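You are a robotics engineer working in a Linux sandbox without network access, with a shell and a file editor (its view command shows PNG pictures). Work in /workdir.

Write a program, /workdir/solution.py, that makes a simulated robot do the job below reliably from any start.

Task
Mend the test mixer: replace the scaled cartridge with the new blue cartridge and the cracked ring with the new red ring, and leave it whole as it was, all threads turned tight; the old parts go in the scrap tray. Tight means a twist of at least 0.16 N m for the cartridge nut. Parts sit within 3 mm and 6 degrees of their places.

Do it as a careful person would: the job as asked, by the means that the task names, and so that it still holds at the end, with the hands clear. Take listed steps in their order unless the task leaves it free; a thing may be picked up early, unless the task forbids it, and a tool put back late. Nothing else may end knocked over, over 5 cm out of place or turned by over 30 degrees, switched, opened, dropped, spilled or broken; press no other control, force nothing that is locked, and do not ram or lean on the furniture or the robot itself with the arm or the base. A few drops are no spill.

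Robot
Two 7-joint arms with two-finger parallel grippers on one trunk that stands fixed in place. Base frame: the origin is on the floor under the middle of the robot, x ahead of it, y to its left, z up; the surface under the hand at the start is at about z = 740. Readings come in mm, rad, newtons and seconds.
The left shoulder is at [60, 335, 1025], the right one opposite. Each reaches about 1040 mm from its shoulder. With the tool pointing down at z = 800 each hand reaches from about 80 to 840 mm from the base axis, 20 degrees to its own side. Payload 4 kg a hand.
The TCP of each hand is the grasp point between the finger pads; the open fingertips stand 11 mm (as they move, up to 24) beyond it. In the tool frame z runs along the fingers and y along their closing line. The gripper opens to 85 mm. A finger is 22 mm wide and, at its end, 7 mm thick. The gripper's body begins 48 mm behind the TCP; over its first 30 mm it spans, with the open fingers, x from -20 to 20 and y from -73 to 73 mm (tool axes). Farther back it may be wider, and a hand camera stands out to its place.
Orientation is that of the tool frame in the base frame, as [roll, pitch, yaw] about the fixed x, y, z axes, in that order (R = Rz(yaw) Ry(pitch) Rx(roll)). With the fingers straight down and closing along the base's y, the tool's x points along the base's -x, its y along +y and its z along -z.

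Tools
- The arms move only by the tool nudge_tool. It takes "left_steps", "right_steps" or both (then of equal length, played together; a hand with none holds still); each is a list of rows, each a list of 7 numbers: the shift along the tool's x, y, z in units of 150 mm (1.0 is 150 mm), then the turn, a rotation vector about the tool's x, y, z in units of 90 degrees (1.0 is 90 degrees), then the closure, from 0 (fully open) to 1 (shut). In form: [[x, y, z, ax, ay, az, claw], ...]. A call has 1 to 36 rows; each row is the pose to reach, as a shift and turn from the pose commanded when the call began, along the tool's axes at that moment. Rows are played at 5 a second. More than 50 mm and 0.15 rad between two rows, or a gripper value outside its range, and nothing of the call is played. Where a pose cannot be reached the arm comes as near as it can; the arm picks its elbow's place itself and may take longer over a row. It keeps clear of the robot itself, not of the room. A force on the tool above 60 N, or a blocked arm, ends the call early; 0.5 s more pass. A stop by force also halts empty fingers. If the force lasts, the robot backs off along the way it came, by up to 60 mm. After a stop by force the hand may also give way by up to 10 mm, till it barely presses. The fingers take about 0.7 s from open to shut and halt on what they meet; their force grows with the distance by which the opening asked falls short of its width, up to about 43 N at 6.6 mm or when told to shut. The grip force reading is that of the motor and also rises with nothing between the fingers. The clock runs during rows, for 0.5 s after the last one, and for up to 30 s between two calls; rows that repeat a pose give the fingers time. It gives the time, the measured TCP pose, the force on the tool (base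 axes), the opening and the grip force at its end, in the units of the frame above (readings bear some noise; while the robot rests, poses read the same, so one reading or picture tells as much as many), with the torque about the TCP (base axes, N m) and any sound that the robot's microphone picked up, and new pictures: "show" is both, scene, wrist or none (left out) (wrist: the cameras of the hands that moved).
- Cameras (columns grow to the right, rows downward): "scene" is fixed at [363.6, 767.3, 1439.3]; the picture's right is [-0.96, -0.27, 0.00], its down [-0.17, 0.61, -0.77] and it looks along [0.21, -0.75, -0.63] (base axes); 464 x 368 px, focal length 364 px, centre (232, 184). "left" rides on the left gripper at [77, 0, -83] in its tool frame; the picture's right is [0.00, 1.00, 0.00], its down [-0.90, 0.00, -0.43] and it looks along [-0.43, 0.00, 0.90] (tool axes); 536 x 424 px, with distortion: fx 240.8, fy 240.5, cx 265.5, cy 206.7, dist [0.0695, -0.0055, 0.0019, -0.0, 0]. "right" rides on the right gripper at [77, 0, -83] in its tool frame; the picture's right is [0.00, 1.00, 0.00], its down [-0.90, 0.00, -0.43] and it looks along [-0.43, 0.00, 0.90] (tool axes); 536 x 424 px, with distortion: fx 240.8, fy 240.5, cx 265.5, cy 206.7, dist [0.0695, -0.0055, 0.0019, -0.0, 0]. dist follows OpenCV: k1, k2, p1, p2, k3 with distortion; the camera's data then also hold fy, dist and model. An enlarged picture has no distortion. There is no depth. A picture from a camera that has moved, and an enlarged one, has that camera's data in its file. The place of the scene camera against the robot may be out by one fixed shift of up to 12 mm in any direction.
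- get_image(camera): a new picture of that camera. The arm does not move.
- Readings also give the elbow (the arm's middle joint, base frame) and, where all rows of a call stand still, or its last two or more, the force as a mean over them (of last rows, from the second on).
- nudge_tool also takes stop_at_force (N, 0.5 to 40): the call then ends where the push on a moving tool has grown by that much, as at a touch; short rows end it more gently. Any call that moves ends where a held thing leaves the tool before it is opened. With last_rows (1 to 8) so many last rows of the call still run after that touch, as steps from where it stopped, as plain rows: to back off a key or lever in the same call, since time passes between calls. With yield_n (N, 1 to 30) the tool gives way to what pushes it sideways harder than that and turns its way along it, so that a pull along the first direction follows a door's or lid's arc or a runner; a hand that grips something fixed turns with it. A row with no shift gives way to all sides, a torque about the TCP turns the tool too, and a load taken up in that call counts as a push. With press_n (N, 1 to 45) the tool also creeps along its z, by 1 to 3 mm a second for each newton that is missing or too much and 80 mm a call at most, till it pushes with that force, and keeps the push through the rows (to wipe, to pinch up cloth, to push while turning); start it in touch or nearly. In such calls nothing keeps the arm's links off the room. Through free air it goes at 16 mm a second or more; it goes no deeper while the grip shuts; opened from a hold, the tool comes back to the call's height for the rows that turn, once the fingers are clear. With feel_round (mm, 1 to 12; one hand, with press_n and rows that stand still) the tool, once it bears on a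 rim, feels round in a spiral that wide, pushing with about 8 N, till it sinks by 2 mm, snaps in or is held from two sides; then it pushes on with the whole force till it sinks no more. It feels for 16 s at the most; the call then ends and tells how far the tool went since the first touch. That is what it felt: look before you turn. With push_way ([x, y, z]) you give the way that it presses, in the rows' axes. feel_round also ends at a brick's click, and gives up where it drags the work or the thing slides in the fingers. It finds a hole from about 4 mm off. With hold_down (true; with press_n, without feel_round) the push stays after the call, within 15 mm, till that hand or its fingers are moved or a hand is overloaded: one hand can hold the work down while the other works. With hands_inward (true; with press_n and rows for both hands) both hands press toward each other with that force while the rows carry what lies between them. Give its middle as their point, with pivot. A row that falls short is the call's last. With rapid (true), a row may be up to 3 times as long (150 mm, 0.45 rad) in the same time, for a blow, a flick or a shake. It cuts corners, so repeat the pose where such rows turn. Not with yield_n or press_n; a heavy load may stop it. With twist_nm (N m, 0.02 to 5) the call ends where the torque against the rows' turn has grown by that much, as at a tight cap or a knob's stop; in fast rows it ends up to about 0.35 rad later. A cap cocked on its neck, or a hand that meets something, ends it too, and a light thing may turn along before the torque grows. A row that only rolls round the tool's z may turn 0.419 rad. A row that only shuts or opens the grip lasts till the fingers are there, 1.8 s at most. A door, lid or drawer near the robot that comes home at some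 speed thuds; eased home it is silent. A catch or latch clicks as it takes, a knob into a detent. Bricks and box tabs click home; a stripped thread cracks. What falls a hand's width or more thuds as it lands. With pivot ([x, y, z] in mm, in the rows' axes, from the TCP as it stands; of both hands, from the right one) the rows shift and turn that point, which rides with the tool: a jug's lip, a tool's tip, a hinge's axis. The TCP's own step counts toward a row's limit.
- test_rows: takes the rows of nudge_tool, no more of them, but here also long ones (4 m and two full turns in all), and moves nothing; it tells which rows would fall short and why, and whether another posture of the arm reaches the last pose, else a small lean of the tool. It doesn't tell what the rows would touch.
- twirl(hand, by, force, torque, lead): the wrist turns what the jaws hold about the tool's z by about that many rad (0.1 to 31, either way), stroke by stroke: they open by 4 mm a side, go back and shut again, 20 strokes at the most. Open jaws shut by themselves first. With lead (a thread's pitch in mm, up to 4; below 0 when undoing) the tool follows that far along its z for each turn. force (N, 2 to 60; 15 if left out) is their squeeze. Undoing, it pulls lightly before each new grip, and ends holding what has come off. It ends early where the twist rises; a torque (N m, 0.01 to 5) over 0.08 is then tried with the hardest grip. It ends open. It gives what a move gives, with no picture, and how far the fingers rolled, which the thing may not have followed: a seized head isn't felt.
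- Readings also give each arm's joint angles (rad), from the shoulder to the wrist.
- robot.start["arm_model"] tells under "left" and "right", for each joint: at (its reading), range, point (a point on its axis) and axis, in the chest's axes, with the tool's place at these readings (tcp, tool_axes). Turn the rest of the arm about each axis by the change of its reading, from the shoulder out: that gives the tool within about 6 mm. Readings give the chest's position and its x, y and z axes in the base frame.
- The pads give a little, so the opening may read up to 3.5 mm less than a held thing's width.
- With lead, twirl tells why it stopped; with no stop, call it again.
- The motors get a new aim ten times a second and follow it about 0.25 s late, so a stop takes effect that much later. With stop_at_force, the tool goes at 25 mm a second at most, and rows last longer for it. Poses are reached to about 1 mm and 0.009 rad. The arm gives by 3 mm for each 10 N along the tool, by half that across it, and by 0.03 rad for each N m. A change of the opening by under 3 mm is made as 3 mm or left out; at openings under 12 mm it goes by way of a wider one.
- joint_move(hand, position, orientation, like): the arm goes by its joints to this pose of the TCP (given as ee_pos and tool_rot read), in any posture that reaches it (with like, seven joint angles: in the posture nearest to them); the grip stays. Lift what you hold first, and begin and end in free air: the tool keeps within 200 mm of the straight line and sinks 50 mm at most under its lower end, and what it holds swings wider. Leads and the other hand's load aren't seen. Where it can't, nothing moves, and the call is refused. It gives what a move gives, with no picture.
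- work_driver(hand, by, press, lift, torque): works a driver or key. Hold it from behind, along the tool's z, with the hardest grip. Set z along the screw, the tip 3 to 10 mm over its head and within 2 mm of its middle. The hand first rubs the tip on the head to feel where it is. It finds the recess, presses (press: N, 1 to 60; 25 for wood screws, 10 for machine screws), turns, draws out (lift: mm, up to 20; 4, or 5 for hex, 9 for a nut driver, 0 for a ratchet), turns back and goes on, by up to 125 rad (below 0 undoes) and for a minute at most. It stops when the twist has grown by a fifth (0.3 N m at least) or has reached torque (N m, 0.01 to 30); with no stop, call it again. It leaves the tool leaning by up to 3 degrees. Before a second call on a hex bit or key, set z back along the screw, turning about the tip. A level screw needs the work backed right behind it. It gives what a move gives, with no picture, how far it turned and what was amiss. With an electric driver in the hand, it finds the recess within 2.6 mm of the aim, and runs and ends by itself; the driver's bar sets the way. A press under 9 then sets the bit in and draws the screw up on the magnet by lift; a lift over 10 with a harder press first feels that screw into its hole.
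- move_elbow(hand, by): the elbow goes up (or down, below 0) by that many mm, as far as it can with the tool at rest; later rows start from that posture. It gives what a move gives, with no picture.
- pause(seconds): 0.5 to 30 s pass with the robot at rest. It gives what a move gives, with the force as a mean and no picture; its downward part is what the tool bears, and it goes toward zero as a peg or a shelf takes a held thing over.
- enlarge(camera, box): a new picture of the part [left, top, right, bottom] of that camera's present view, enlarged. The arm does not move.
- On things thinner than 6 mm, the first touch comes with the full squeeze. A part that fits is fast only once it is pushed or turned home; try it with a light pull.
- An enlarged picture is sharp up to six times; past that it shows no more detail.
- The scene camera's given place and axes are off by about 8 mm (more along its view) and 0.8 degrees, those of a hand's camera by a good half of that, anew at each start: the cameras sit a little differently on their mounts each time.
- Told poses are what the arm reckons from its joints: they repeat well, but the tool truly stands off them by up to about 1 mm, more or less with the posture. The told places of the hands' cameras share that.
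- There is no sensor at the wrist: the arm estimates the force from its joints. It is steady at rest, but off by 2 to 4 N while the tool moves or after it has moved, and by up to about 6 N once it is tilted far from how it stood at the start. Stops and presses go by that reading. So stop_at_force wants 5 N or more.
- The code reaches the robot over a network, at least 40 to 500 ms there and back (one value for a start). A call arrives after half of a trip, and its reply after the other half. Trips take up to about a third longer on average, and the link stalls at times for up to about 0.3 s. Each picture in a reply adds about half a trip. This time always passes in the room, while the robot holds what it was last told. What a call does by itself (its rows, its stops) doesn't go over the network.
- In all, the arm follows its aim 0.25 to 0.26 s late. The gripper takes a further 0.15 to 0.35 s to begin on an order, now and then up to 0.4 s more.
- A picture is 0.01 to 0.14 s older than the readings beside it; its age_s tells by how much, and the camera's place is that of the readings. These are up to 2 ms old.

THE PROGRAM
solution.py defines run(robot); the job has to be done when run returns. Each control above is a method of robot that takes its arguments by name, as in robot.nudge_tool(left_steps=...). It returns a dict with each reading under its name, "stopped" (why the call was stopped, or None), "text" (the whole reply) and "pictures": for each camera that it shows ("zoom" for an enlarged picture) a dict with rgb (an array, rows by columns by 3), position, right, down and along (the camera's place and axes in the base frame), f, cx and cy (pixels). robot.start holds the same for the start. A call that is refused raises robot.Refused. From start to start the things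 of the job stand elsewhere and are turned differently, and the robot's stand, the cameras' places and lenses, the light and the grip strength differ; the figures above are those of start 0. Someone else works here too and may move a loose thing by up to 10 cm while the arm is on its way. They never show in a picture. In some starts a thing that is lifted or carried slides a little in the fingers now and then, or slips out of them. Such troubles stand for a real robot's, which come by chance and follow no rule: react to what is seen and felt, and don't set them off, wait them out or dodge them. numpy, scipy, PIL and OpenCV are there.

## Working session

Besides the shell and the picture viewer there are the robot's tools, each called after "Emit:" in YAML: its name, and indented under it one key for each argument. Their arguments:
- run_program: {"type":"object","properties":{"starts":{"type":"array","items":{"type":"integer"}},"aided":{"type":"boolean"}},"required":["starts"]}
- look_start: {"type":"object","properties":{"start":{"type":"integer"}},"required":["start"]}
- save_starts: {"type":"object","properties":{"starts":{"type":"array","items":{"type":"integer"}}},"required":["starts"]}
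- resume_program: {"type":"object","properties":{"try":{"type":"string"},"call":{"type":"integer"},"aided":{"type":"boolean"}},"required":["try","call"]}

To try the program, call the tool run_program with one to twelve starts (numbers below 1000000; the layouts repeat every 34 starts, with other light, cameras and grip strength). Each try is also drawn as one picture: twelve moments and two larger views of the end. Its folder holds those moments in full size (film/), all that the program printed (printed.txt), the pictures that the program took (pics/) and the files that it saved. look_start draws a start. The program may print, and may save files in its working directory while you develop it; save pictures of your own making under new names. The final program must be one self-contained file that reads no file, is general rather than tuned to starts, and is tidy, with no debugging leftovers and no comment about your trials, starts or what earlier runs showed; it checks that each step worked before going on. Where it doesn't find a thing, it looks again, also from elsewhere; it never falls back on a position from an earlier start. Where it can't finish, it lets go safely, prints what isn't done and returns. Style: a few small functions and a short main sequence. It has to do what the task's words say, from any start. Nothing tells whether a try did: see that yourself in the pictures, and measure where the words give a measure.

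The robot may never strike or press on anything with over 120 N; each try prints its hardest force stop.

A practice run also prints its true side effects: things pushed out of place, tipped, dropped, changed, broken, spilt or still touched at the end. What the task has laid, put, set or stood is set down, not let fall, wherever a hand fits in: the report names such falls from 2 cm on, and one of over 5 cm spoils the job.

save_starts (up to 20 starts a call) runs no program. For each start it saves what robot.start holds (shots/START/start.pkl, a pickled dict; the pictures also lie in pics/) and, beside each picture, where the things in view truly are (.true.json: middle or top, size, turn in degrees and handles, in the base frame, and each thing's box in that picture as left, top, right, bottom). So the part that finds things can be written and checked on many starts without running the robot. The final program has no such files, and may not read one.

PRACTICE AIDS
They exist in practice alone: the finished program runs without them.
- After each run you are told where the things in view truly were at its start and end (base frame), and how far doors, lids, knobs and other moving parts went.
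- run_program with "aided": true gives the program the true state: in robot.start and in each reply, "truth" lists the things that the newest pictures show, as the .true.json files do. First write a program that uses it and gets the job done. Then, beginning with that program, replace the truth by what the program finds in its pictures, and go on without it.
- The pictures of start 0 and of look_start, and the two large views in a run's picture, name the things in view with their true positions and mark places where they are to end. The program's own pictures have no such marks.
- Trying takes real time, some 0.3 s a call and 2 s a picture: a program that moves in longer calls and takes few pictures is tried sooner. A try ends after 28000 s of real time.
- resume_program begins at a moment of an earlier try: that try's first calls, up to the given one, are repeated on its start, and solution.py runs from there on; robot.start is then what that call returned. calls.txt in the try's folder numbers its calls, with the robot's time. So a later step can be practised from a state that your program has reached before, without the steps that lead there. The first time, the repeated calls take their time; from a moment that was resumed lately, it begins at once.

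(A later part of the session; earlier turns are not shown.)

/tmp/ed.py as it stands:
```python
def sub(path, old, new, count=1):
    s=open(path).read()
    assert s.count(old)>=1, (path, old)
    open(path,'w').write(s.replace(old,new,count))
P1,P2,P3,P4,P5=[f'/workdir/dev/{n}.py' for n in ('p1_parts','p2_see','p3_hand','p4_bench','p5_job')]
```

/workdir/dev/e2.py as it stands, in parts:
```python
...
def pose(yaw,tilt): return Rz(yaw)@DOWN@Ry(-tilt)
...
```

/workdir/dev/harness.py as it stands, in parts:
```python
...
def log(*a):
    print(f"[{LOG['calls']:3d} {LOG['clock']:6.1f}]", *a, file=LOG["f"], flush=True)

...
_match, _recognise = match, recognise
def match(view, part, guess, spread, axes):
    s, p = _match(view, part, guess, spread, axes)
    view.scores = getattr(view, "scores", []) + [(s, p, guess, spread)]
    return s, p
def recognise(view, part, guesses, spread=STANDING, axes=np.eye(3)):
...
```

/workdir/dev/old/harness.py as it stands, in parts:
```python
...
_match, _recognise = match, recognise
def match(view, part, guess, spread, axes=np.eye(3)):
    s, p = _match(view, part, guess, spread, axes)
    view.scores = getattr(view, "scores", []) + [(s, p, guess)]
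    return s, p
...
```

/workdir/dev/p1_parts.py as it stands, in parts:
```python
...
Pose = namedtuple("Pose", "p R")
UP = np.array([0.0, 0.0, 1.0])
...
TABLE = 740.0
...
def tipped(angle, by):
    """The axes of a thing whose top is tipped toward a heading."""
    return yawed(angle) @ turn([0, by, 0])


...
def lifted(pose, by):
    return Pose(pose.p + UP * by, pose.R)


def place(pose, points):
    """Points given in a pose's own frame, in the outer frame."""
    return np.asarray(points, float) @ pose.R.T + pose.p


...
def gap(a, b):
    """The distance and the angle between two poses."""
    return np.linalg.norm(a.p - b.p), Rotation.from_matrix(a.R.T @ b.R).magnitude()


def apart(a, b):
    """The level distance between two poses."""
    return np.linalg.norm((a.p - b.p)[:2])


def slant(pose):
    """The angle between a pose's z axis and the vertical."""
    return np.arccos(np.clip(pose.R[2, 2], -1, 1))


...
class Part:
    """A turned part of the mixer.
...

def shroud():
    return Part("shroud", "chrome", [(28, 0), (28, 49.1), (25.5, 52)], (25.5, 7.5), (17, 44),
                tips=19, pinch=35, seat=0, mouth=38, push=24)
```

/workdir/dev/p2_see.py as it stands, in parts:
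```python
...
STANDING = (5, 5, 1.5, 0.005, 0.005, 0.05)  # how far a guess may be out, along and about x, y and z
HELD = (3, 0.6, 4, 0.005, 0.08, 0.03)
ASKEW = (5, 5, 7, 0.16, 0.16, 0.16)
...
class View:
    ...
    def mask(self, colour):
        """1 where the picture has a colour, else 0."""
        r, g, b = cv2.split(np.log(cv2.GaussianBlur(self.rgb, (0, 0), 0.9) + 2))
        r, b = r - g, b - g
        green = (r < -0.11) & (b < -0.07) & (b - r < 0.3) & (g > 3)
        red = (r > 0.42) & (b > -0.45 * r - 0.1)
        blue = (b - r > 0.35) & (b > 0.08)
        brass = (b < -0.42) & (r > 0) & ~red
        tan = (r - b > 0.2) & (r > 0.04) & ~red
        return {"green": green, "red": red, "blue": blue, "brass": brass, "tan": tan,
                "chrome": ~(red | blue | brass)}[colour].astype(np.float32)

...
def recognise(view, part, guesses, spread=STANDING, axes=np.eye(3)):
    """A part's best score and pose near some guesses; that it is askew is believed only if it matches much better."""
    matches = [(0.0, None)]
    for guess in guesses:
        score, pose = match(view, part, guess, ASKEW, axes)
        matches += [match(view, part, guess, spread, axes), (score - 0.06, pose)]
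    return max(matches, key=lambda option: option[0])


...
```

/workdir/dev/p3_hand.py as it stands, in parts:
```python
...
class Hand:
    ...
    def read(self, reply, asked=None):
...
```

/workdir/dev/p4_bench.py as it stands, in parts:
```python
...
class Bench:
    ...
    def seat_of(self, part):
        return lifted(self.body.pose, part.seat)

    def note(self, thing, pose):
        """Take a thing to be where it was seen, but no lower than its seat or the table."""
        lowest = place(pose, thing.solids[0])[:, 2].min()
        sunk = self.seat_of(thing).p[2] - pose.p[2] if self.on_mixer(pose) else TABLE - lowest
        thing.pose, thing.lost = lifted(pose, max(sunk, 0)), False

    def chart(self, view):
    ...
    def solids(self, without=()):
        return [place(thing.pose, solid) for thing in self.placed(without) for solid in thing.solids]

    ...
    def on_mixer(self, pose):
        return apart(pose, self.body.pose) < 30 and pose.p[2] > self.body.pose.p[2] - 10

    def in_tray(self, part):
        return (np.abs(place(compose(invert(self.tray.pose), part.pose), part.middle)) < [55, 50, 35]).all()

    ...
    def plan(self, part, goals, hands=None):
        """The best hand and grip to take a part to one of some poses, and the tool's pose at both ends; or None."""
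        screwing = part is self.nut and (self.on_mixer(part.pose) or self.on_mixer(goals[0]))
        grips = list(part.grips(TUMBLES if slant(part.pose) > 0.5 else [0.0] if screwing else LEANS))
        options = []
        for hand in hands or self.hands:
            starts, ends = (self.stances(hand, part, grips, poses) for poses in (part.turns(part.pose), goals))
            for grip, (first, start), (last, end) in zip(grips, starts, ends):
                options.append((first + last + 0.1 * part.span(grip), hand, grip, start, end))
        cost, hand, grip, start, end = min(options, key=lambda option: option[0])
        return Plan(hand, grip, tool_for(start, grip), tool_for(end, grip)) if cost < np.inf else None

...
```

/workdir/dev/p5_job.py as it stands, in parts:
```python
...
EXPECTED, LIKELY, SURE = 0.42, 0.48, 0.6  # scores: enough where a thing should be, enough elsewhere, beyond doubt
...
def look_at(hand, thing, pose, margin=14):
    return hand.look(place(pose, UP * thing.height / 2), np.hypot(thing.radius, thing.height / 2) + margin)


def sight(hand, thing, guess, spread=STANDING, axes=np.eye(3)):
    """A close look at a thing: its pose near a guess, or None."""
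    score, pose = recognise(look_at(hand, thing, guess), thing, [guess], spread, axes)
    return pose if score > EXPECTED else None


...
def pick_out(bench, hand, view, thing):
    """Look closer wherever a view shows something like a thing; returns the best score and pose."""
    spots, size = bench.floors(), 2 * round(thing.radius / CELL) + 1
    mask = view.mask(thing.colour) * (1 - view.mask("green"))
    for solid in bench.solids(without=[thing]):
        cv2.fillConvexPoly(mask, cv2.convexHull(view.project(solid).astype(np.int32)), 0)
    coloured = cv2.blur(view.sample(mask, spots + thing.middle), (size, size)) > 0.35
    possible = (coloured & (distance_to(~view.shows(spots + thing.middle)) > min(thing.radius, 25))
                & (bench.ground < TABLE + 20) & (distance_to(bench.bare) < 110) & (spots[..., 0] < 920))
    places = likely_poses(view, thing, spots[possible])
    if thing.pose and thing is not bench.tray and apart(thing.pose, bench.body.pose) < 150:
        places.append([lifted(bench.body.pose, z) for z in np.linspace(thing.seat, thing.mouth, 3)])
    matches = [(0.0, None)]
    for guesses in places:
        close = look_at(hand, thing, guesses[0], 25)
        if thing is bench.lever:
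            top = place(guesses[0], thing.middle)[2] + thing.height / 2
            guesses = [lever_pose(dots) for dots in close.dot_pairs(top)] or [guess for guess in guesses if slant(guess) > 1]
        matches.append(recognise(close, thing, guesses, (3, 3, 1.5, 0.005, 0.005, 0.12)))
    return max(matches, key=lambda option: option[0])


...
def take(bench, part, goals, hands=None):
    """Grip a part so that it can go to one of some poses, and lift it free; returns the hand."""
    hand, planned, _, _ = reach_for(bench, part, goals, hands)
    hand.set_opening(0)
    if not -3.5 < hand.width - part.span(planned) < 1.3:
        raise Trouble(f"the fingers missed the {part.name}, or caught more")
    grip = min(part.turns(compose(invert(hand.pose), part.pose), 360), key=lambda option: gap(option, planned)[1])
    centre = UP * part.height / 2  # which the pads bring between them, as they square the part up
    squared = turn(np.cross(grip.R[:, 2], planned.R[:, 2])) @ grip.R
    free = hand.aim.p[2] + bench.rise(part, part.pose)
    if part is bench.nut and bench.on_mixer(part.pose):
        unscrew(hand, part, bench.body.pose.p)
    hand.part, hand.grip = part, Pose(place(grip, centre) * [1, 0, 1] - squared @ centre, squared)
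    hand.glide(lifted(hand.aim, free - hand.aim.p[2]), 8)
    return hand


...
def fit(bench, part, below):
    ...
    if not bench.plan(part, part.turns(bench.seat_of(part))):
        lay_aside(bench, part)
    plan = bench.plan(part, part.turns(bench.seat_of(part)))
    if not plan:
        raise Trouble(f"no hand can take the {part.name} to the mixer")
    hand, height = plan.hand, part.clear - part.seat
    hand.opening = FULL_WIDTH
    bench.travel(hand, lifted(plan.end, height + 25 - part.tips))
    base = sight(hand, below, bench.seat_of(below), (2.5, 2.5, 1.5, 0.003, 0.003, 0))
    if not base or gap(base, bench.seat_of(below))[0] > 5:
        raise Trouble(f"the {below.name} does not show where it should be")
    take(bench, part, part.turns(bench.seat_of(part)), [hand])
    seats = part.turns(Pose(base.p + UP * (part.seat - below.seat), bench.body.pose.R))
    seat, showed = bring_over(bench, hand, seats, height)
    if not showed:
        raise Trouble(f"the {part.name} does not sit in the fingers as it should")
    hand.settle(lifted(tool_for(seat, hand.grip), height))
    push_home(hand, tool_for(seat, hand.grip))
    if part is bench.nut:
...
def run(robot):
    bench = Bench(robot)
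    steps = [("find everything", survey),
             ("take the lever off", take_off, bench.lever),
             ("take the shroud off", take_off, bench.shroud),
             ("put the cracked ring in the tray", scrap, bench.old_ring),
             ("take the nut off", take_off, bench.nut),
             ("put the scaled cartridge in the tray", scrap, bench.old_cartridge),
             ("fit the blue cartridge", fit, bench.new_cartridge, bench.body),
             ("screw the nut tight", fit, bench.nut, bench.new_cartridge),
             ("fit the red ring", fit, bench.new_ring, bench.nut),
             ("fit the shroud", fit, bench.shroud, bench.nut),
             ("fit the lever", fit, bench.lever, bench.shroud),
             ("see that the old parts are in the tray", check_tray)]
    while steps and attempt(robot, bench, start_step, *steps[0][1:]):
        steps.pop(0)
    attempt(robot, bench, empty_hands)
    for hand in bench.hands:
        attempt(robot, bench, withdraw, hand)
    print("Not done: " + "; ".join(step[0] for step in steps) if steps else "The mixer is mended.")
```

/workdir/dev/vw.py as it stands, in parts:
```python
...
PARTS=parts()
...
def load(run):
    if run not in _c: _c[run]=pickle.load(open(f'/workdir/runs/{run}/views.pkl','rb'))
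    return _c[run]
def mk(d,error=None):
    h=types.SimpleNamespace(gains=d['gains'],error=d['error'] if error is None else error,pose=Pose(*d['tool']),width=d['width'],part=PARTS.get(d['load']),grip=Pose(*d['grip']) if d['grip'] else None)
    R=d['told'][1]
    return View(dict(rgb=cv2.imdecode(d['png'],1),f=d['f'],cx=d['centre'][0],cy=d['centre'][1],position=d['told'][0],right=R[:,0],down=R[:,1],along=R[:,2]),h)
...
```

View /tmp/a.png

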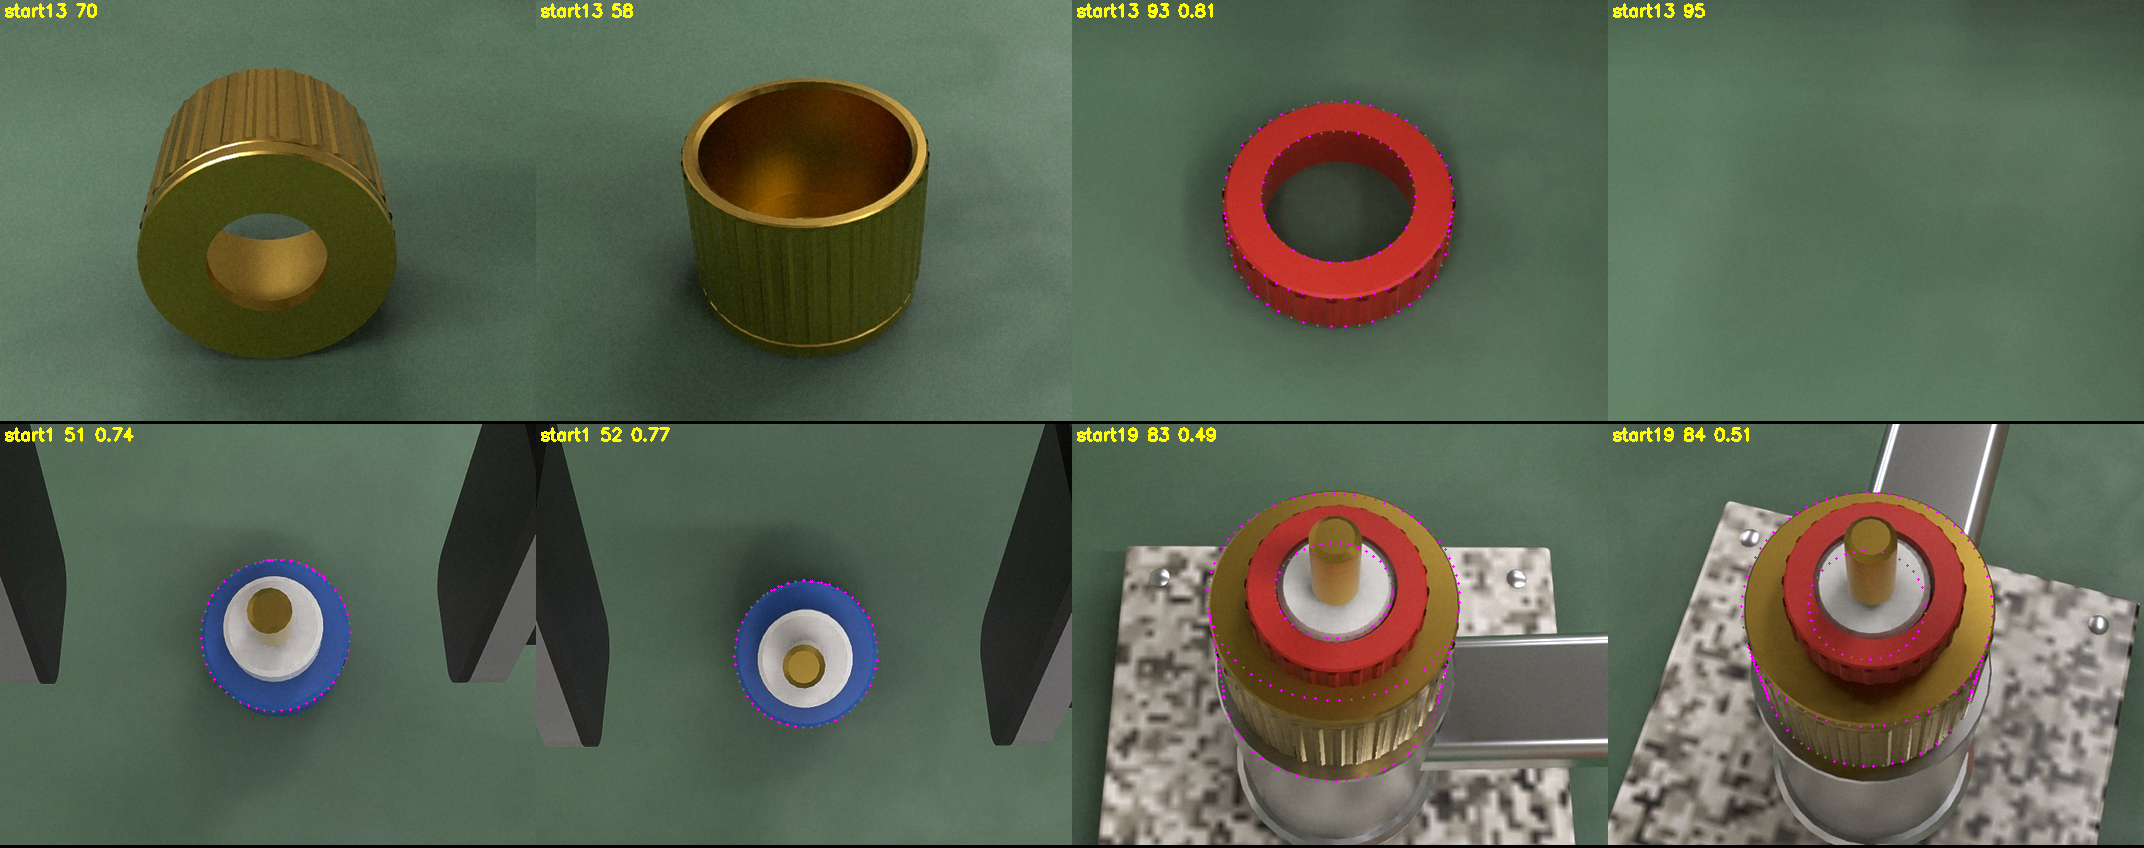

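```bash
cd /workdir && cat > /tmp/t1.py <<'EOF'
import sys; sys.argv=['x']
exec(open('/workdir/dev/vw.py').read().split("if __name__")[0])
for run,n,pts in [('027_start13',70,[(200,300),(330,300),(268,180),(268,110),(60,380),(268,375)]),('027_start13',58,[(200,280),(330,280),(268,300),(268,150),(268,370)])]:
    v=mk(load(run)[n-1]); L=np.log(cv2.GaussianBlur(v.rgb,(0,0),0.9)+2)[::-1,::-1]
    for x,y in pts: r,g,b=L[y,x]; print(run,n,x,y,'r %.2f b %.2f g %.2f'%(r-g,b-g,g))
# table statistics over many whole views
import itertools
H=np.zeros((40,40))
for run in ['027_start%d'%k for k in (0,1,2,3,5,6,7,9,10,13,14,19)]:
    for d in load(run)[::7]:
        v=mk(d); r,g,b=cv2.split(np.log(cv2.GaussianBlur(v.rgb,(0,0),0.9)+2)); r=r-g;b=b-g
        H+=np.histogram2d(r.ravel(),b.ravel(),40,[[-0.6,0.4],[-1.6,0.4]])[0]
print('b:',np.round(np.linspace(-1.6,0.4,41)[:-1],2)[::2])
for i in range(6,34): print('%.3f'%(-0.6+i*0.025),''.join('%d'%min(9,np.log10(x+1)) if x else '.' for x in H[i]))
EOF
python3 /tmp/t1.py
```

```text
027_start13 70 200 300 r -0.05 b -1.45 g 4.16
027_start13 70 330 300 r -0.04 b -1.53 g 4.03
027_start13 70 268 180 r -0.03 b -1.23 g 4.28
027_start13 70 268 110 r 0.23 b -0.82 g 4.49
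027_start13 70 60 380 r -0.22 b -0.17 g 4.81
027_start13 70 268 375 r -0.25 b -0.23 g 4.30
027_start13 58 200 280 r -0.10 b -1.74 g 3.81
027_start13 58 330 280 r -0.08 b -1.33 g 4.19
027_start13 58 268 300 r -0.06 b -1.60 g 3.91
027_start13 58 268 150 r 0.36 b -2.20 g 3.66
027_start13 58 268 370 r -0.25 b -0.22 g 4.16
b: [-1.6 -1.5 -1.4 -1.3 -1.2 -1.1 -1.  -0.9 -0.8 -0.7 -0.6 -0.5 -0.4 -0.3 -0.2 -0.1  0.   0.1  0.2  0.3]
-0.450 ....................0011110000000.011122
-0.425 ..................0001111110000.0.011222
-0.400 ...........0.....00011122210000.00112222
-0.375 .........0...0..000011222221000001122222
-0.350 ...........0...0000111223332001112222222
-0.325 ..............0.001111233344222222222222
-0.300 ........0..00..0000112223355322222222222
-0.275 .............0.0001112223356533222223222
-0.250 ..............00001112223446633222223323
-0.225 ..........0..000001122233346643222223323
-0.200 .........0.00000011122333345653222233233
-0.175 ....0...00000101112223333344553322234333
-0.150 0..0000000011112222333333344443322333332
-0.125 0011111111112223333332223344444322333321
-0.100 1222223333333333333222233344444333333221
-0.075 2333233333333332222222233344454433432211
-0.050 2333333322222222222222233344455444432111
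-0.025 2333332222222222222222333344555554422110
0.000 2222222222222222222222333344555653221110
0.025 2222222222222222222222333344456653211101
0.050 2122222222222222222223333344456532211111
0.075 1112222223222233323333333444454432111000
0.100 1112222223222223333333334444444322111010
0.125 1112222233333333333333344444433322110110
0.150 1122222333344444333334444443333321110010
0.175 2222223333333334444444443333333321111000
0.200 2122223333334444444333333333333321111100
0.225 1222223333444444333333333333333321110110
```

```bash
cd /workdir && cat > /tmp/t2.py <<'EOF'
import sys,os; sys.argv=['x']
exec(open('/workdir/dev/vw.py').read().split("if __name__")[0])
from multiprocessing import Pool
comp=Part("nut with its ring","brass",[(24.6,0),(24.6,36),(16.9,36.5),(16.9,45.6)],(21.6,11.3),(21,35),pinch=24,seat=2)
def job(run):
    out=[]
    for d in load(run):
        for f in d['fits']:
            t=d['truth'].get('red ring')
            if f['name']=='cartridge nut' and tuple(f['spread'])==(2.5,2.5,1.5,0.003,0.003,0) and t and t['centre'][2]>880:
                v=mk(d); g=Pose(*f['guess']); s,p=recognise(v,comp,[g],f['spread'])
                r=PARTS['red ring']; s2,p2=recognise(v,r,[lifted(g,36)],f['spread'])
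                out.append((run,d['n'],f['score'],f['pose'][0]-f['true'][:3],s,p.p-f['true'][:3],s2,p2.p-f['true'][:3]-[0,0,36]))
    return out
runs=[r for r in sorted(os.listdir('/workdir/runs')) if r[:3] in('021','022','027')]
with Pool(8) as P: R=sum(P.map(job,runs),[])
for r in R[::3]: print(r[0],r[1],'%.2f'%r[2],r[3],'%.2f'%r[4],r[5],'%.2f'%r[6],r[7])
for k in (2,4,6): print('min score %.2f'%min(r[k] for r in R),'rms',np.sqrt(np.mean([r[k+1]**2 for r in R],0)),'max',np.abs([r[k+1] for r in R]).max(0))
EOF
nproc; python3 /tmp/t2.py
```

```text
2
021_start12 57 0.52 [-0.16  1.21  0.25] 0.61 [ 0.04  1.08 -0.67] 0.70 [-0.55  1.29 -0.08]
021_start17 61 0.51 [0.57 0.67 0.02] 0.61 [0.54 0.6  0.31] 0.67 [ 1.27  0.07 -0.01]
021_start28 54 0.50 [-1.56 -0.66 -2.18] 0.62 [-1.23 -0.18 -2.77] 0.66 [-1.79  0.57 -1.9 ]
021_start31 55 0.56 [ 0.01  0.97 -0.98] 0.64 [-0.49  0.86  0.73] 0.70 [-0.44  0.69  1.14]
021_start33 53 0.55 [ 0.31 -0.62 -0.94] 0.64 [ 0.41 -0.63 -0.8 ] 0.69 [ 1.4  -0.96 -1.82]
022_start36 51 0.47 [-0.45  0.41 -1.51] 0.56 [-0.34  0.62 -3.  ] 0.69 [-1.32  0.59 -2.49]
022_start39 52 0.51 [-0.05  0.26 -0.28] 0.62 [ 0.2   0.35 -0.97] 0.69 [ 0.34  0.58 -1.75]
022_start43 52 0.54 [-0.35  1.3   0.6 ] 0.61 [-0.15  1.29 -0.02] 0.69 [-1.15  1.65  1.04]
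022_start51 54 0.54 [-0.04 -0.19  0.68] 0.62 [ 0.42 -0.18  0.7 ] 0.70 [ 1.2  -0.16  0.78]
027_start1 74 0.50 [ 0.21 -0.15 -0.13] 0.62 [ 0.28 -0.12 -0.27] 0.66 [ 0.52  0.06 -0.54]
027_start19 83 0.49 [0.66 4.95 0.37] 0.58 [-0.19 -0.5  -2.23] 0.68 [-0.89  0.17 -0.9 ]
027_start2 80 0.57 [-0.63  0.34  0.05] 0.62 [ 0.97 -3.63  3.13] 0.72 [-1.6   1.06 -0.11]
027_start5 120 0.47 [ 0.1  -0.29  0.  ] 0.64 [ 0.17 -0.28 -0.32] 0.70 [-0.35  0.17  0.78]
027_start9 86 0.53 [ 0.95  0.28 -1.02] 0.68 [ 1.2   0.27 -1.23] 0.71 [ 1.93  0.09 -1.99]
min score 0.38 rms [0.56 1.06 1.17] max [1.56 4.95 2.71]
min score 0.56 rms [0.57 0.94 1.48] max [1.23 3.63 3.65]
min score 0.65 rms [0.97 0.86 1.36] max [2.   2.09 3.49]
```

```bash
cd /workdir && mkdir -p dev/old/v27 && cp dev/p[1-5]_*.py dev/old/v27/ && cat > /tmp/e1.py <<'EOF'
exec(open('/tmp/ed.py').read())
sub(P2,'''        green = (r < -0.11) & (b < -0.07) & (b - r < 0.3) & (g > 3)
        red = (r > 0.42) & (b > -0.45 * r - 0.1)
        blue = (b - r > 0.35) & (b > 0.08)
        brass = (b < -0.42) & (r > 0) & ~red
''','''        red = (r > 0.42) & (b > -0.45 * r - 0.1)
        blue = (b - r > 0.35) & (b > 0.08)
        brass = (b < np.where(r > 0, -0.42, -0.8)) & ~red  # olive where it mirrors the table
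        green = (r < -0.11) & (b < -0.07) & (b - r < 0.3) & (g > 3) & ~brass
''')
sub(P2,'''        matches += [match(view, part, guess, spread, axes), (score - 0.06, pose)]
''','''        doubt = 0.06 + 0.15 * np.linalg.norm(pose.R[:, 2] - guess.R[:, 2])
        matches += [match(view, part, guess, spread, axes), (score - doubt, pose)]
''')
sub(P1,'''def shroud():''','''def ringed_nut():
    outline = [(24.6, 0), (24.6, 36), (16.9, 36.5), (16.9, 45.6)]
    return Part("nut with its ring", "brass", outline, (21.6, 11.3), (21, 35), pinch=24, seat=2)


def shroud():''')
sub(P5,'("fit the shroud", fit, bench.shroud, bench.nut)','("fit the shroud", fit, bench.shroud, ringed_nut())')
sub(P5,'''    base = sight(hand, below, bench.seat_of(below), (2.5, 2.5, 1.5, 0.003, 0.003, 0))
    if not base or gap(base, bench.seat_of(below))[0] > 5:
''','''    score, base = match(look_at(hand, below, bench.seat_of(below)), below, bench.seat_of(below), FITTED)
    if score < EXPECTED or gap(base, bench.seat_of(below))[0] > 5:
''')
sub(P2,'''def match(view, part, guess, spread, axes):''','''def match(view, part, guess, spread, axes=np.eye(3)):''')
sub(P2,'''HELD = (3,''','''FITTED = (2.5, 2.5, 1.5, 0.003, 0.003, 0)
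HELD = (3,''')
sub(P4,'''        screwing = part is self.nut and (self.on_mixer(part.pose) or self.on_mixer(goals[0]))
''','''        screwing = self.on_thread(part, part.pose) or self.on_thread(part, goals[0])
''')
sub(P4,'''    def in_tray(self, part):''','''    def on_thread(self, part, pose):
        """Whether a pose is the nut's on its thread, and not just cocked over it."""
        return part is self.nut and self.on_mixer(pose) and (slant(pose) < 0.1 or pose.p[2] < self.seat_of(part).p[2] + 4)

    def in_tray(self, part):''')
sub(P5,'''    if part is bench.nut and bench.on_mixer(part.pose):
        unscrew''','''    if bench.on_thread(part, part.pose):
        unscrew''')
EOF
python3 /tmp/e1.py && sed -i 's/s,p=recognise(v,comp,\[g\],f\[.spread.\])/s,p=match(v,comp,g,f["spread"])/; s/s2,p2=recognise(v,r,\[lifted(g,36)\],f\[.spread.\])/s2,p2=match(v,PARTS["cartridge nut"],g,f["spread"]);p2=lifted(p2,36)/; s/Pool(8)/Pool(2)/' /tmp/t2.py && python3 /tmp/t2.py | tail -3
cat > /tmp/t3.py <<'EOF'
import sys,os; sys.argv=['x']
exec(open('/workdir/dev/vw.py').read().split("if __name__")[0])
for run in ('027_start5','027_start7'):
  for d in load(run):
    t=d['truth'].get('blue cartridge')
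    if t and 10<t['tilt']<80 and t['centre'][2]>860 and d['fits'] and d['fits'][0]['name']=='blue cartridge':
        print(run,d['n'],t['centre'],t['tilt'],[('%.2f'%f['score'],np.round(f['guess'][0]),np.round(f['pose'][1][:,2],2)) for f in d['fits']])
EOF
python3 /tmp/t3.py
```

```text
min score 0.38 rms [0.56 1.06 1.17] max [1.56 4.95 2.71]
min score 0.56 rms [0.58 0.75 1.36] max [1.26 1.96 3.07]
min score 0.38 rms [0.55 0.74 1.23] max [1.56 2.15 2.71]
027_start5 58 [645.0, -51.0, 890.0] 39 [('0.26', array([629., -50., 852.]), array([-0.13,  0.14,  0.98]))]
027_start5 60 [645.0, -51.0, 890.0] 39 [('0.26', array([ 664., -108.,  777.]), array([ 0.82, -0.5 , -0.26]))]
027_start5 61 [645.0, -51.0, 890.0] 39 [('0.17', array([ 682., -151.,  758.]), array([ 0.81,  0.59, -0.  ]))]
027_start5 62 [645.0, -51.0, 890.0] 39 [('0.25', array([629., -50., 852.]), array([-0.16,  0.01,  0.99]))]
027_start5 70 [645.0, -51.0, 890.0] 39 [('0.32', array([717., -25., 758.]), array([ 0.98,  0.16, -0.13]))]
027_start5 71 [645.0, -51.0, 890.0] 39 [('0.24', array([716., -35., 758.]), array([1.  , 0.03, 0.  ]))]
027_start5 72 [645.0, -51.0, 890.0] 39 [('0.32', array([755., -54., 758.]), array([-0.05,  0.99,  0.1 ]))]
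027_start5 73 [645.0, -51.0, 890.0] 39 [('0.31', array([629., -50., 866.]), array([-0.59, -0.12,  0.8 ]))]
027_start5 83 [645.0, -51.0, 890.0] 39 [('0.19', array([629., -50., 859.]), array([-0.12,  0.46,  0.88]))]
027_start5 85 [645.0, -51.0, 890.0] 39 [('0.14', array([ 666., -138.,  758.]), array([-0.69,  0.72,  0.  ]))]
027_start5 86 [645.0, -51.0, 890.0] 39 [('0.28', array([629., -50., 866.]), array([-0.01, -0.  ,  1.  ]))]
027_start5 88 [645.0, -51.0, 890.0] 39 [('0.41', array([629., -50., 852.]), array([ 0.21, -0.31,  0.93]))]
027_start5 90 [645.0, -51.0, 890.0] 39 [('0.16', array([546.,  32., 777.]), array([ 0.92, -0.38,  0.  ]))]
027_start5 91 [645.0, -51.0, 890.0] 39 [('0.41', array([629., -50., 866.]), array([ 0.41, -0.32,  0.85]))]
027_start5 93 [645.0, -51.0, 890.0] 39 [('0.24', array([ 554., -136.,  758.]), array([-0.49, -0.84, -0.24]))]
027_start5 94 [645.0, -51.0, 890.0] 39 [('0.67', array([629., -50., 866.]), array([ 0.63, -0.04,  0.78]))]
027_start5 95 [645.0, -51.0, 890.0] 39 [('0.73', array([623., -49., 864.]), array([ 0.62, -0.05,  0.78]))]
027_start7 70 [613.0, -100.0, 887.0] 52 [('0.24', array([ 630., -100.,  859.]), array([0.17, 0.03, 0.99]))]
027_start7 72 [613.0, -100.0, 887.0] 52 [('0.30', array([ 630., -100.,  866.]), array([-0.,  0.,  1.]))]
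027_start7 75 [613.0, -100.0, 887.0] 52 [('0.14', array([ 704., -198.,  758.]), array([-0.99,  0.12,  0.  ]))]
027_start7 76 [613.0, -100.0, 887.0] 52 [('0.13', array([ 710., -188.,  758.]), array([-0.89, -0.46, -0.04]))]
027_start7 77 [613.0, -100.0, 887.0] 52 [('0.20', array([ 630., -100.,  859.]), array([-0.23,  0.44,  0.87]))]
027_start7 81 [613.0, -100.0, 887.0] 52 [('0.23', array([733., -70., 758.]), array([ 0.26, -0.97,  0.  ]))]
027_start7 83 [613.0, -100.0, 887.0] 52 [('0.22', array([ 630., -100.,  852.]), array([-0.,  0.,  1.]))]
027_start7 95 [613.0, -100.0, 887.0] 52 [('0.28', array([ 630., -100.,  866.]), array([ 0.45, -0.13,  0.88]))]
027_start7 97 [613.0, -100.0, 887.0] 52 [('0.19', array([571., -69., 758.]), array([-0.97,  0.25, -0.  ]))]
027_start7 98 [613.0, -100.0, 887.0] 52 [('0.25', array([ 630., -100.,  866.]), array([ 0.21, -0.22,  0.95]))]
027_start7 100 [613.0, -100.0, 887.0] 52 [('0.18', array([ 656., -192.,  758.]), array([-0.97, -0.2 ,  0.13]))]
027_start7 101 [613.0, -100.0, 887.0] 52 [('0.23', array([ 630., -100.,  859.]), array([0.06, 0.44, 0.9 ]))]
027_start7 117 [613.0, -100.0, 887.0] 52 [('0.22', array([ 630., -100.,  866.]), array([0., 0., 1.]))]
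027_start7 119 [613.0, -100.0, 887.0] 52 [('0.33', array([ 630., -100.,  866.]), array([-0.,  0.,  1.]))]
027_start7 126 [613.0, -100.0, 887.0] 52 [('0.54', array([732., -78., 758.]), array([ 0.93,  0.12, -0.36]))]
027_start7 127 [613.0, -100.0, 887.0] 52 [('0.37', array([744., -79., 758.]), array([ 0.9 , -0.44, -0.  ]))]
027_start7 128 [613.0, -100.0, 887.0] 52 [('0.69', array([ 630., -100.,  866.]), array([-0.78,  0.02,  0.62]))]
027_start7 129 [613.0, -100.0, 887.0] 52 [('0.70', array([ 641., -101.,  865.]), array([-0.78,  0.02,  0.62]))]
```

```bash
cd /workdir && cat > /tmp/t4.py <<'EOF'
import sys,os; sys.argv=['x']
exec(open('/workdir/dev/vw.py').read().split("if __name__")[0])
for run,ns,b in (('027_start5',(58,62,73,83,86,88,91),(629.5,-50,852)),('027_start7',(70,72,77,83,95,98,101,117,119),(630,-100,852))):
  for n in ns:
    d=load(run)[n-1]; v=mk(d); part=PARTS['blue cartridge']; out=[]
    for N in (6,8):
        t0=time.time()
        G=[Pose(np.array(b)+UP*part.mouth-12*R[:,2]*[1,1,0],R) for R in (tipped(a,0.75) for a in np.arange(N)*2*np.pi/N)]
        s,p=recognise(v,part,G,(3, 3, 1.5, 0.005, 0.005, 0.12))
        out+=['%.2f'%s,p and p.R[:,2],'%.1fs'%(time.time()-t0)]
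    print(run,n,*out)
EOF
python3 /tmp/t4.py
```

```text
027_start5 58 0.61 [ 0.67 -0.07  0.74] 1.6s 0.61 [ 0.67 -0.07  0.74] 1.9s
027_start5 62 0.62 [ 0.64 -0.04  0.77] 1.3s 0.62 [ 0.64 -0.04  0.77] 1.4s
027_start5 73 0.60 [ 0.68 -0.03  0.73] 1.2s 0.60 [ 0.68 -0.03  0.73] 1.5s
027_start5 83 0.67 [ 0.63 -0.05  0.77] 1.7s 0.67 [ 0.63 -0.05  0.77] 2.0s
027_start5 86 0.60 [ 0.67 -0.08  0.74] 1.7s 0.61 [ 0.67 -0.08  0.74] 1.9s
027_start5 88 0.67 [ 0.62 -0.05  0.78] 0.6s 0.67 [ 0.62 -0.05  0.78] 0.7s
027_start5 91 0.62 [ 0.63 -0.05  0.77] 1.6s 0.62 [ 0.63 -0.05  0.77] 2.0s
027_start7 70 0.62 [-0.8  0.   0.6] 1.6s 0.62 [-0.8  0.   0.6] 2.0s
027_start7 72 0.56 [-0.8   0.02  0.6 ] 1.6s 0.56 [-0.8   0.02  0.6 ] 2.0s
027_start7 77 0.60 [-0.78  0.02  0.62] 1.6s 0.60 [-0.78  0.02  0.62] 1.8s
027_start7 83 0.66 [-0.78  0.01  0.62] 1.5s 0.66 [-0.78  0.01  0.62] 1.9s
027_start7 95 0.53 [-0.79  0.01  0.61] 1.5s 0.53 [-0.79  0.01  0.61] 1.9s
027_start7 98 0.56 [-0.79  0.02  0.61] 1.5s 0.56 [-0.79  0.02  0.61] 1.8s
027_start7 101 0.61 [-0.79  0.    0.61] 1.5s 0.61 [-0.79  0.    0.61] 1.9s
027_start7 117 0.64 [-0.79  0.01  0.61] 1.5s 0.64 [-0.79  0.01  0.61] 1.8s
027_start7 119 0.78 [-0.76  0.03  0.66] 0.9s 0.78 [-0.76  0.03  0.66] 1.1s
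```

```bash
cd /workdir && cat > /tmp/e2.py <<'EOF'
exec(open('/tmp/ed.py').read())
sub(P4,'''    def note(self, thing, pose):
        """Take a thing to be where it was seen, but no lower than its seat or the table."""
        lowest = place(pose, thing.solids[0])[:, 2].min()
        sunk = self.seat_of(thing).p[2] - pose.p[2] if self.on_mixer(pose) else TABLE - lowest
        thing.pose, thing.lost = lifted(pose, max(sunk, 0)), False
''','''    def sunk(self, thing, pose):
        """How far a thing at a pose would lie under its seat or in the table."""
        if self.on_mixer(pose):
            return self.seat_of(thing).p[2] - pose.p[2]
        return TABLE - place(pose, thing.solids[0])[:, 2].min()

    def note(self, thing, pose):
        """Take a thing to be where it was seen, but no lower than it can be."""
        thing.pose, thing.lost = lifted(pose, max(self.sunk(thing, pose), 0)), False

    def lodgings(self, part):
        """Poses in which a part that has fallen on the mixer may lie there: in its fit, or cocked in the mouth."""
        mouth = self.body.pose.p + UP * part.mouth
        cocked = [Pose(mouth - 12 * R[:, 2] * [1, 1, 0], R) for R in (tipped(a, 0.75) for a in np.arange(6) * np.pi / 3)]
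        return [lifted(self.body.pose, z) for z in np.linspace(part.seat, part.mouth, 3)] + cocked
''')
sub(P4,'''apart(pose, self.body.pose) < 30 and pose.p[2] > self.body.pose.p[2] - 10''','''apart(pose, self.body.pose) < 30 and pose.p[2] > self.body.pose.p[2] - 30''')
sub(P5,'''        places.append([lifted(bench.body.pose, z) for z in np.linspace(thing.seat, thing.mouth, 3)])
''','''        places.append(bench.lodgings(thing))
''')
sub(P5,'''        matches.append(recognise(close, thing, guesses, (3, 3, 1.5, 0.005, 0.005, 0.12)))
''','''        score, pose = recognise(close, thing, guesses, (3, 3, 1.5, 0.005, 0.005, 0.12))
        if pose and bench.sunk(thing, pose) < 10:
            matches.append((score, pose))
''')
EOF
python3 /tmp/e2.py; awk 'length>120 {print FILENAME": "FNR": "length}' dev/p[1-5]*.py; sed -n 60,75p runs/027_start13/log.txt | cut -c1-220
```

```text
dev/p1_parts.py: 211: 130
dev/p1_parts.py: 220: 128
dev/p1_parts.py: 237: 127
dev/p1_parts.py: 242: 125
dev/p1_parts.py: 246: 127
dev/p3_hand.py: 139: 123
dev/p4_bench.py: 7: 121
dev/p4_bench.py: 48: 122
dev/p4_bench.py: 78: 121
dev/p4_bench.py: 112: 122
dev/p4_bench.py: 123: 125
dev/p4_bench.py: 160: 134
dev/p5_job.py: 28: 123
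dev/p5_job.py: 89: 125
dev/p5_job.py: 197: 124
[ 56  119.4]     nudge l 2  p [ 518.7 -136.5  829.9] F [-0.5  2.3  1.3] Tz -0.32 w 72.5 j [-1.6 -1.2 -2.1  1.4 -0.3  0.6  2. ] 
[ 57  119.4]   see 25 l lever  score 0.74 (0.74 0.74) p [ 528.27 -135.22  763.06] axis [ 0.01  0.   -1.  ] yaw 12.4 moved [-0.16 -0.54 -1.25] ERR [-32.65  -7.2   -1.04] true tilt/yaw [180. -78.] 0.3s
[ 58  121.3]     nudge l 4  p [ 518.4 -137.1  790.2] F [0.6 1.9 1.4] Tz -0.24 w 72.5 j [-1.6 -1.3 -2.1  1.4 -0.3  0.6  2. ] 
[ 59  124.1]     nudge l 11 {'stop_at_force': 7.0} p [ 519.  -137.6  763.2] F [-0.5  1.7  1.1] Tz -0.25 w 72.5 j [-1.6 -1.3 -2.1  1.4 -0.3  0.6  2. ] 
[ 60  126.0]     nudge l 2  p [ 519.  -137.3  762.9] F [-0.6  1.3  1. ] Tz -0.25 w 52.0 j [-1.6 -1.3 -2.1  1.4 -0.3  0.6  2. ] 
[ 61  127.8]     nudge l 6  p [ 518.7 -136.9  802.9] F [0.6 1.8 0.8] Tz -0.32 w 52.0 j [-1.6 -1.2 -2.1  1.4 -0.3  0.6  2. ] 
[ 61  127.8] bring_over left
[ 62  129.6]     nudge l 6  p [ 518.3 -137.   977.3] F [ 0.5  1.5 -0.5] Tz -0.31 w 52.0 j [-1.5 -1.  -2.   1.3 -0.2  0.9  2.1] 
[ 63  134.0]     nudge l 21  p [447.8 223.6 976. ] F [ 7.  -3.4  0.7] Tz -0.90 w 52.0 j [-3.1 -0.9 -2.3  1.7 -1.1  2.   3. ] 
[ 64  134.8]     nudge l 3  p [447.  223.4 976.1] F [ 6.8 -2.7  0.5] Tz -0.98 w 52.0 j [-3.1 -0.9 -2.3  1.8 -1.1  2.1  3. ] 
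[ 65  139.2]     nudge l 19  p [ 518.9 -137.5  974.7] F [-0.4  2.3  0. ] Tz -0.36 w 52.0 j [-1.6 -1.  -2.   1.3 -0.2  0.9  2.1] 
[ 65  139.2] TROUBLE the left arm fell short
[ 66  141.0]     nudge l 6  p [ 519.2 -137.5 1015. ] F [ 0.2  2.6 -0.8] Tz -0.50 w 52.0 j [-1.6 -0.9 -2.   1.2 -0.2  1.   2.1] 
[ 66  141.0] bring_over left
[ 67  146.2]     nudge l 22  p [476.3  80.4 988.4] F [ 2.8 -0.5 -0.7] Tz -0.07 w 52.0 j [-1.9 -0.5 -1.9  1.8 -1.   1.1  1. ] 
[ 68  150.4]     nudge l 18  p [443.3 249.6 968. ] F [ 4.7 -1.3 -0.2] Tz -0.44 w 52.0 j [-2.8 -0.8 -2.1  1.7 -1.   1.9 -0.3] 
```

```bash
cd /workdir && awk 'length>120 {print FILENAME": "FNR": "$0}' dev/p[1-5]*.py
```

```text
dev/p1_parts.py: 211:         self.solids += [np.vstack([circle(27.5, z, 16) for z in (self.floor[0, 2], 0)]), lattice([0, 120], [-17, 17], [-36, -18])]
dev/p1_parts.py: 220:         self.rims = [np.array([[1, 1, 1], [-1, 1, 1], [-1, -1, 1], [1, -1, 1]]) * [x, y, 36.5] for x, y in ((65, 60), (61, 56))]
dev/p1_parts.py: 237:     outline = [(17.5, 3), (17.5, 34), (16.6, 35.5), (11, 35.5), (11, 46.8), (9.9, 48.3), (4.5, 48.3), (4.5, 66.5), (3.1, 67.9)]
dev/p1_parts.py: 242:     return Part(name, colour, [(16.9, 0.5), (16.9, 9.6)], (11.3, 11.3), (14, 9), tips=2, pinch=6, seat=38, mouth=48, push=10)
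dev/p1_parts.py: 246:     return Part("cartridge nut", "brass", [(24.6, 0), (24.6, 36)], (21.6, 11.5), (18, 32), tips=12, pinch=24, seat=2, mouth=14)
dev/p3_hand.py: 139:             self.read(self.robot.joint_move(hand=self.side, position=position, orientation=orientation, like=self.posture))
dev/p4_bench.py: 7: TUMBLES = [sign * lean for lean in (0.6, 0.75, 0.9, 1.3, np.pi / 2, 1.85, 2.15, 2.35, 2.5, 2.8, 3.1) for sign in (1, -1)]
dev/p4_bench.py: 48:         self.old_cartridge, self.new_cartridge = cartridge("scaled cartridge", "tan"), cartridge("blue cartridge", "blue")
dev/p4_bench.py: 78:         cocked = [Pose(mouth - 12 * R[:, 2] * [1, 1, 0], R) for R in (tipped(a, 0.75) for a in np.arange(6) * np.pi / 3)]
dev/p4_bench.py: 112:         return part is self.nut and self.on_mixer(pose) and (slant(pose) < 0.1 or pose.p[2] < self.seat_of(part).p[2] + 4)
dev/p4_bench.py: 123:         fitted = [thing for thing in self.things[1:] if thing.pose and self.on_mixer(thing.pose) and self.on_mixer(spots[0])]
dev/p4_bench.py: 160:         points = np.vstack([hand_points(hand.width)] + [place(hand.grip, solid) for solid in (hand.part.solids if hand.part else ())])
dev/p5_job.py: 28:     bench.travel(hand, hand.posed([*(spot + 30 * way / np.linalg.norm(way)), 1060], np.zeros(3), hand.favoured_roll - 0.3))
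dev/p5_job.py: 89:             guesses = [lever_pose(dots) for dots in close.dot_pairs(top)] or [guess for guess in guesses if slant(guess) > 1]
dev/p5_job.py: 197:         seen = sight(hand, hand.part, compose(hand.pose, compose(Pose(pinch - R @ pinch, R), hand.grip)), HELD, hand.pose.R)
```

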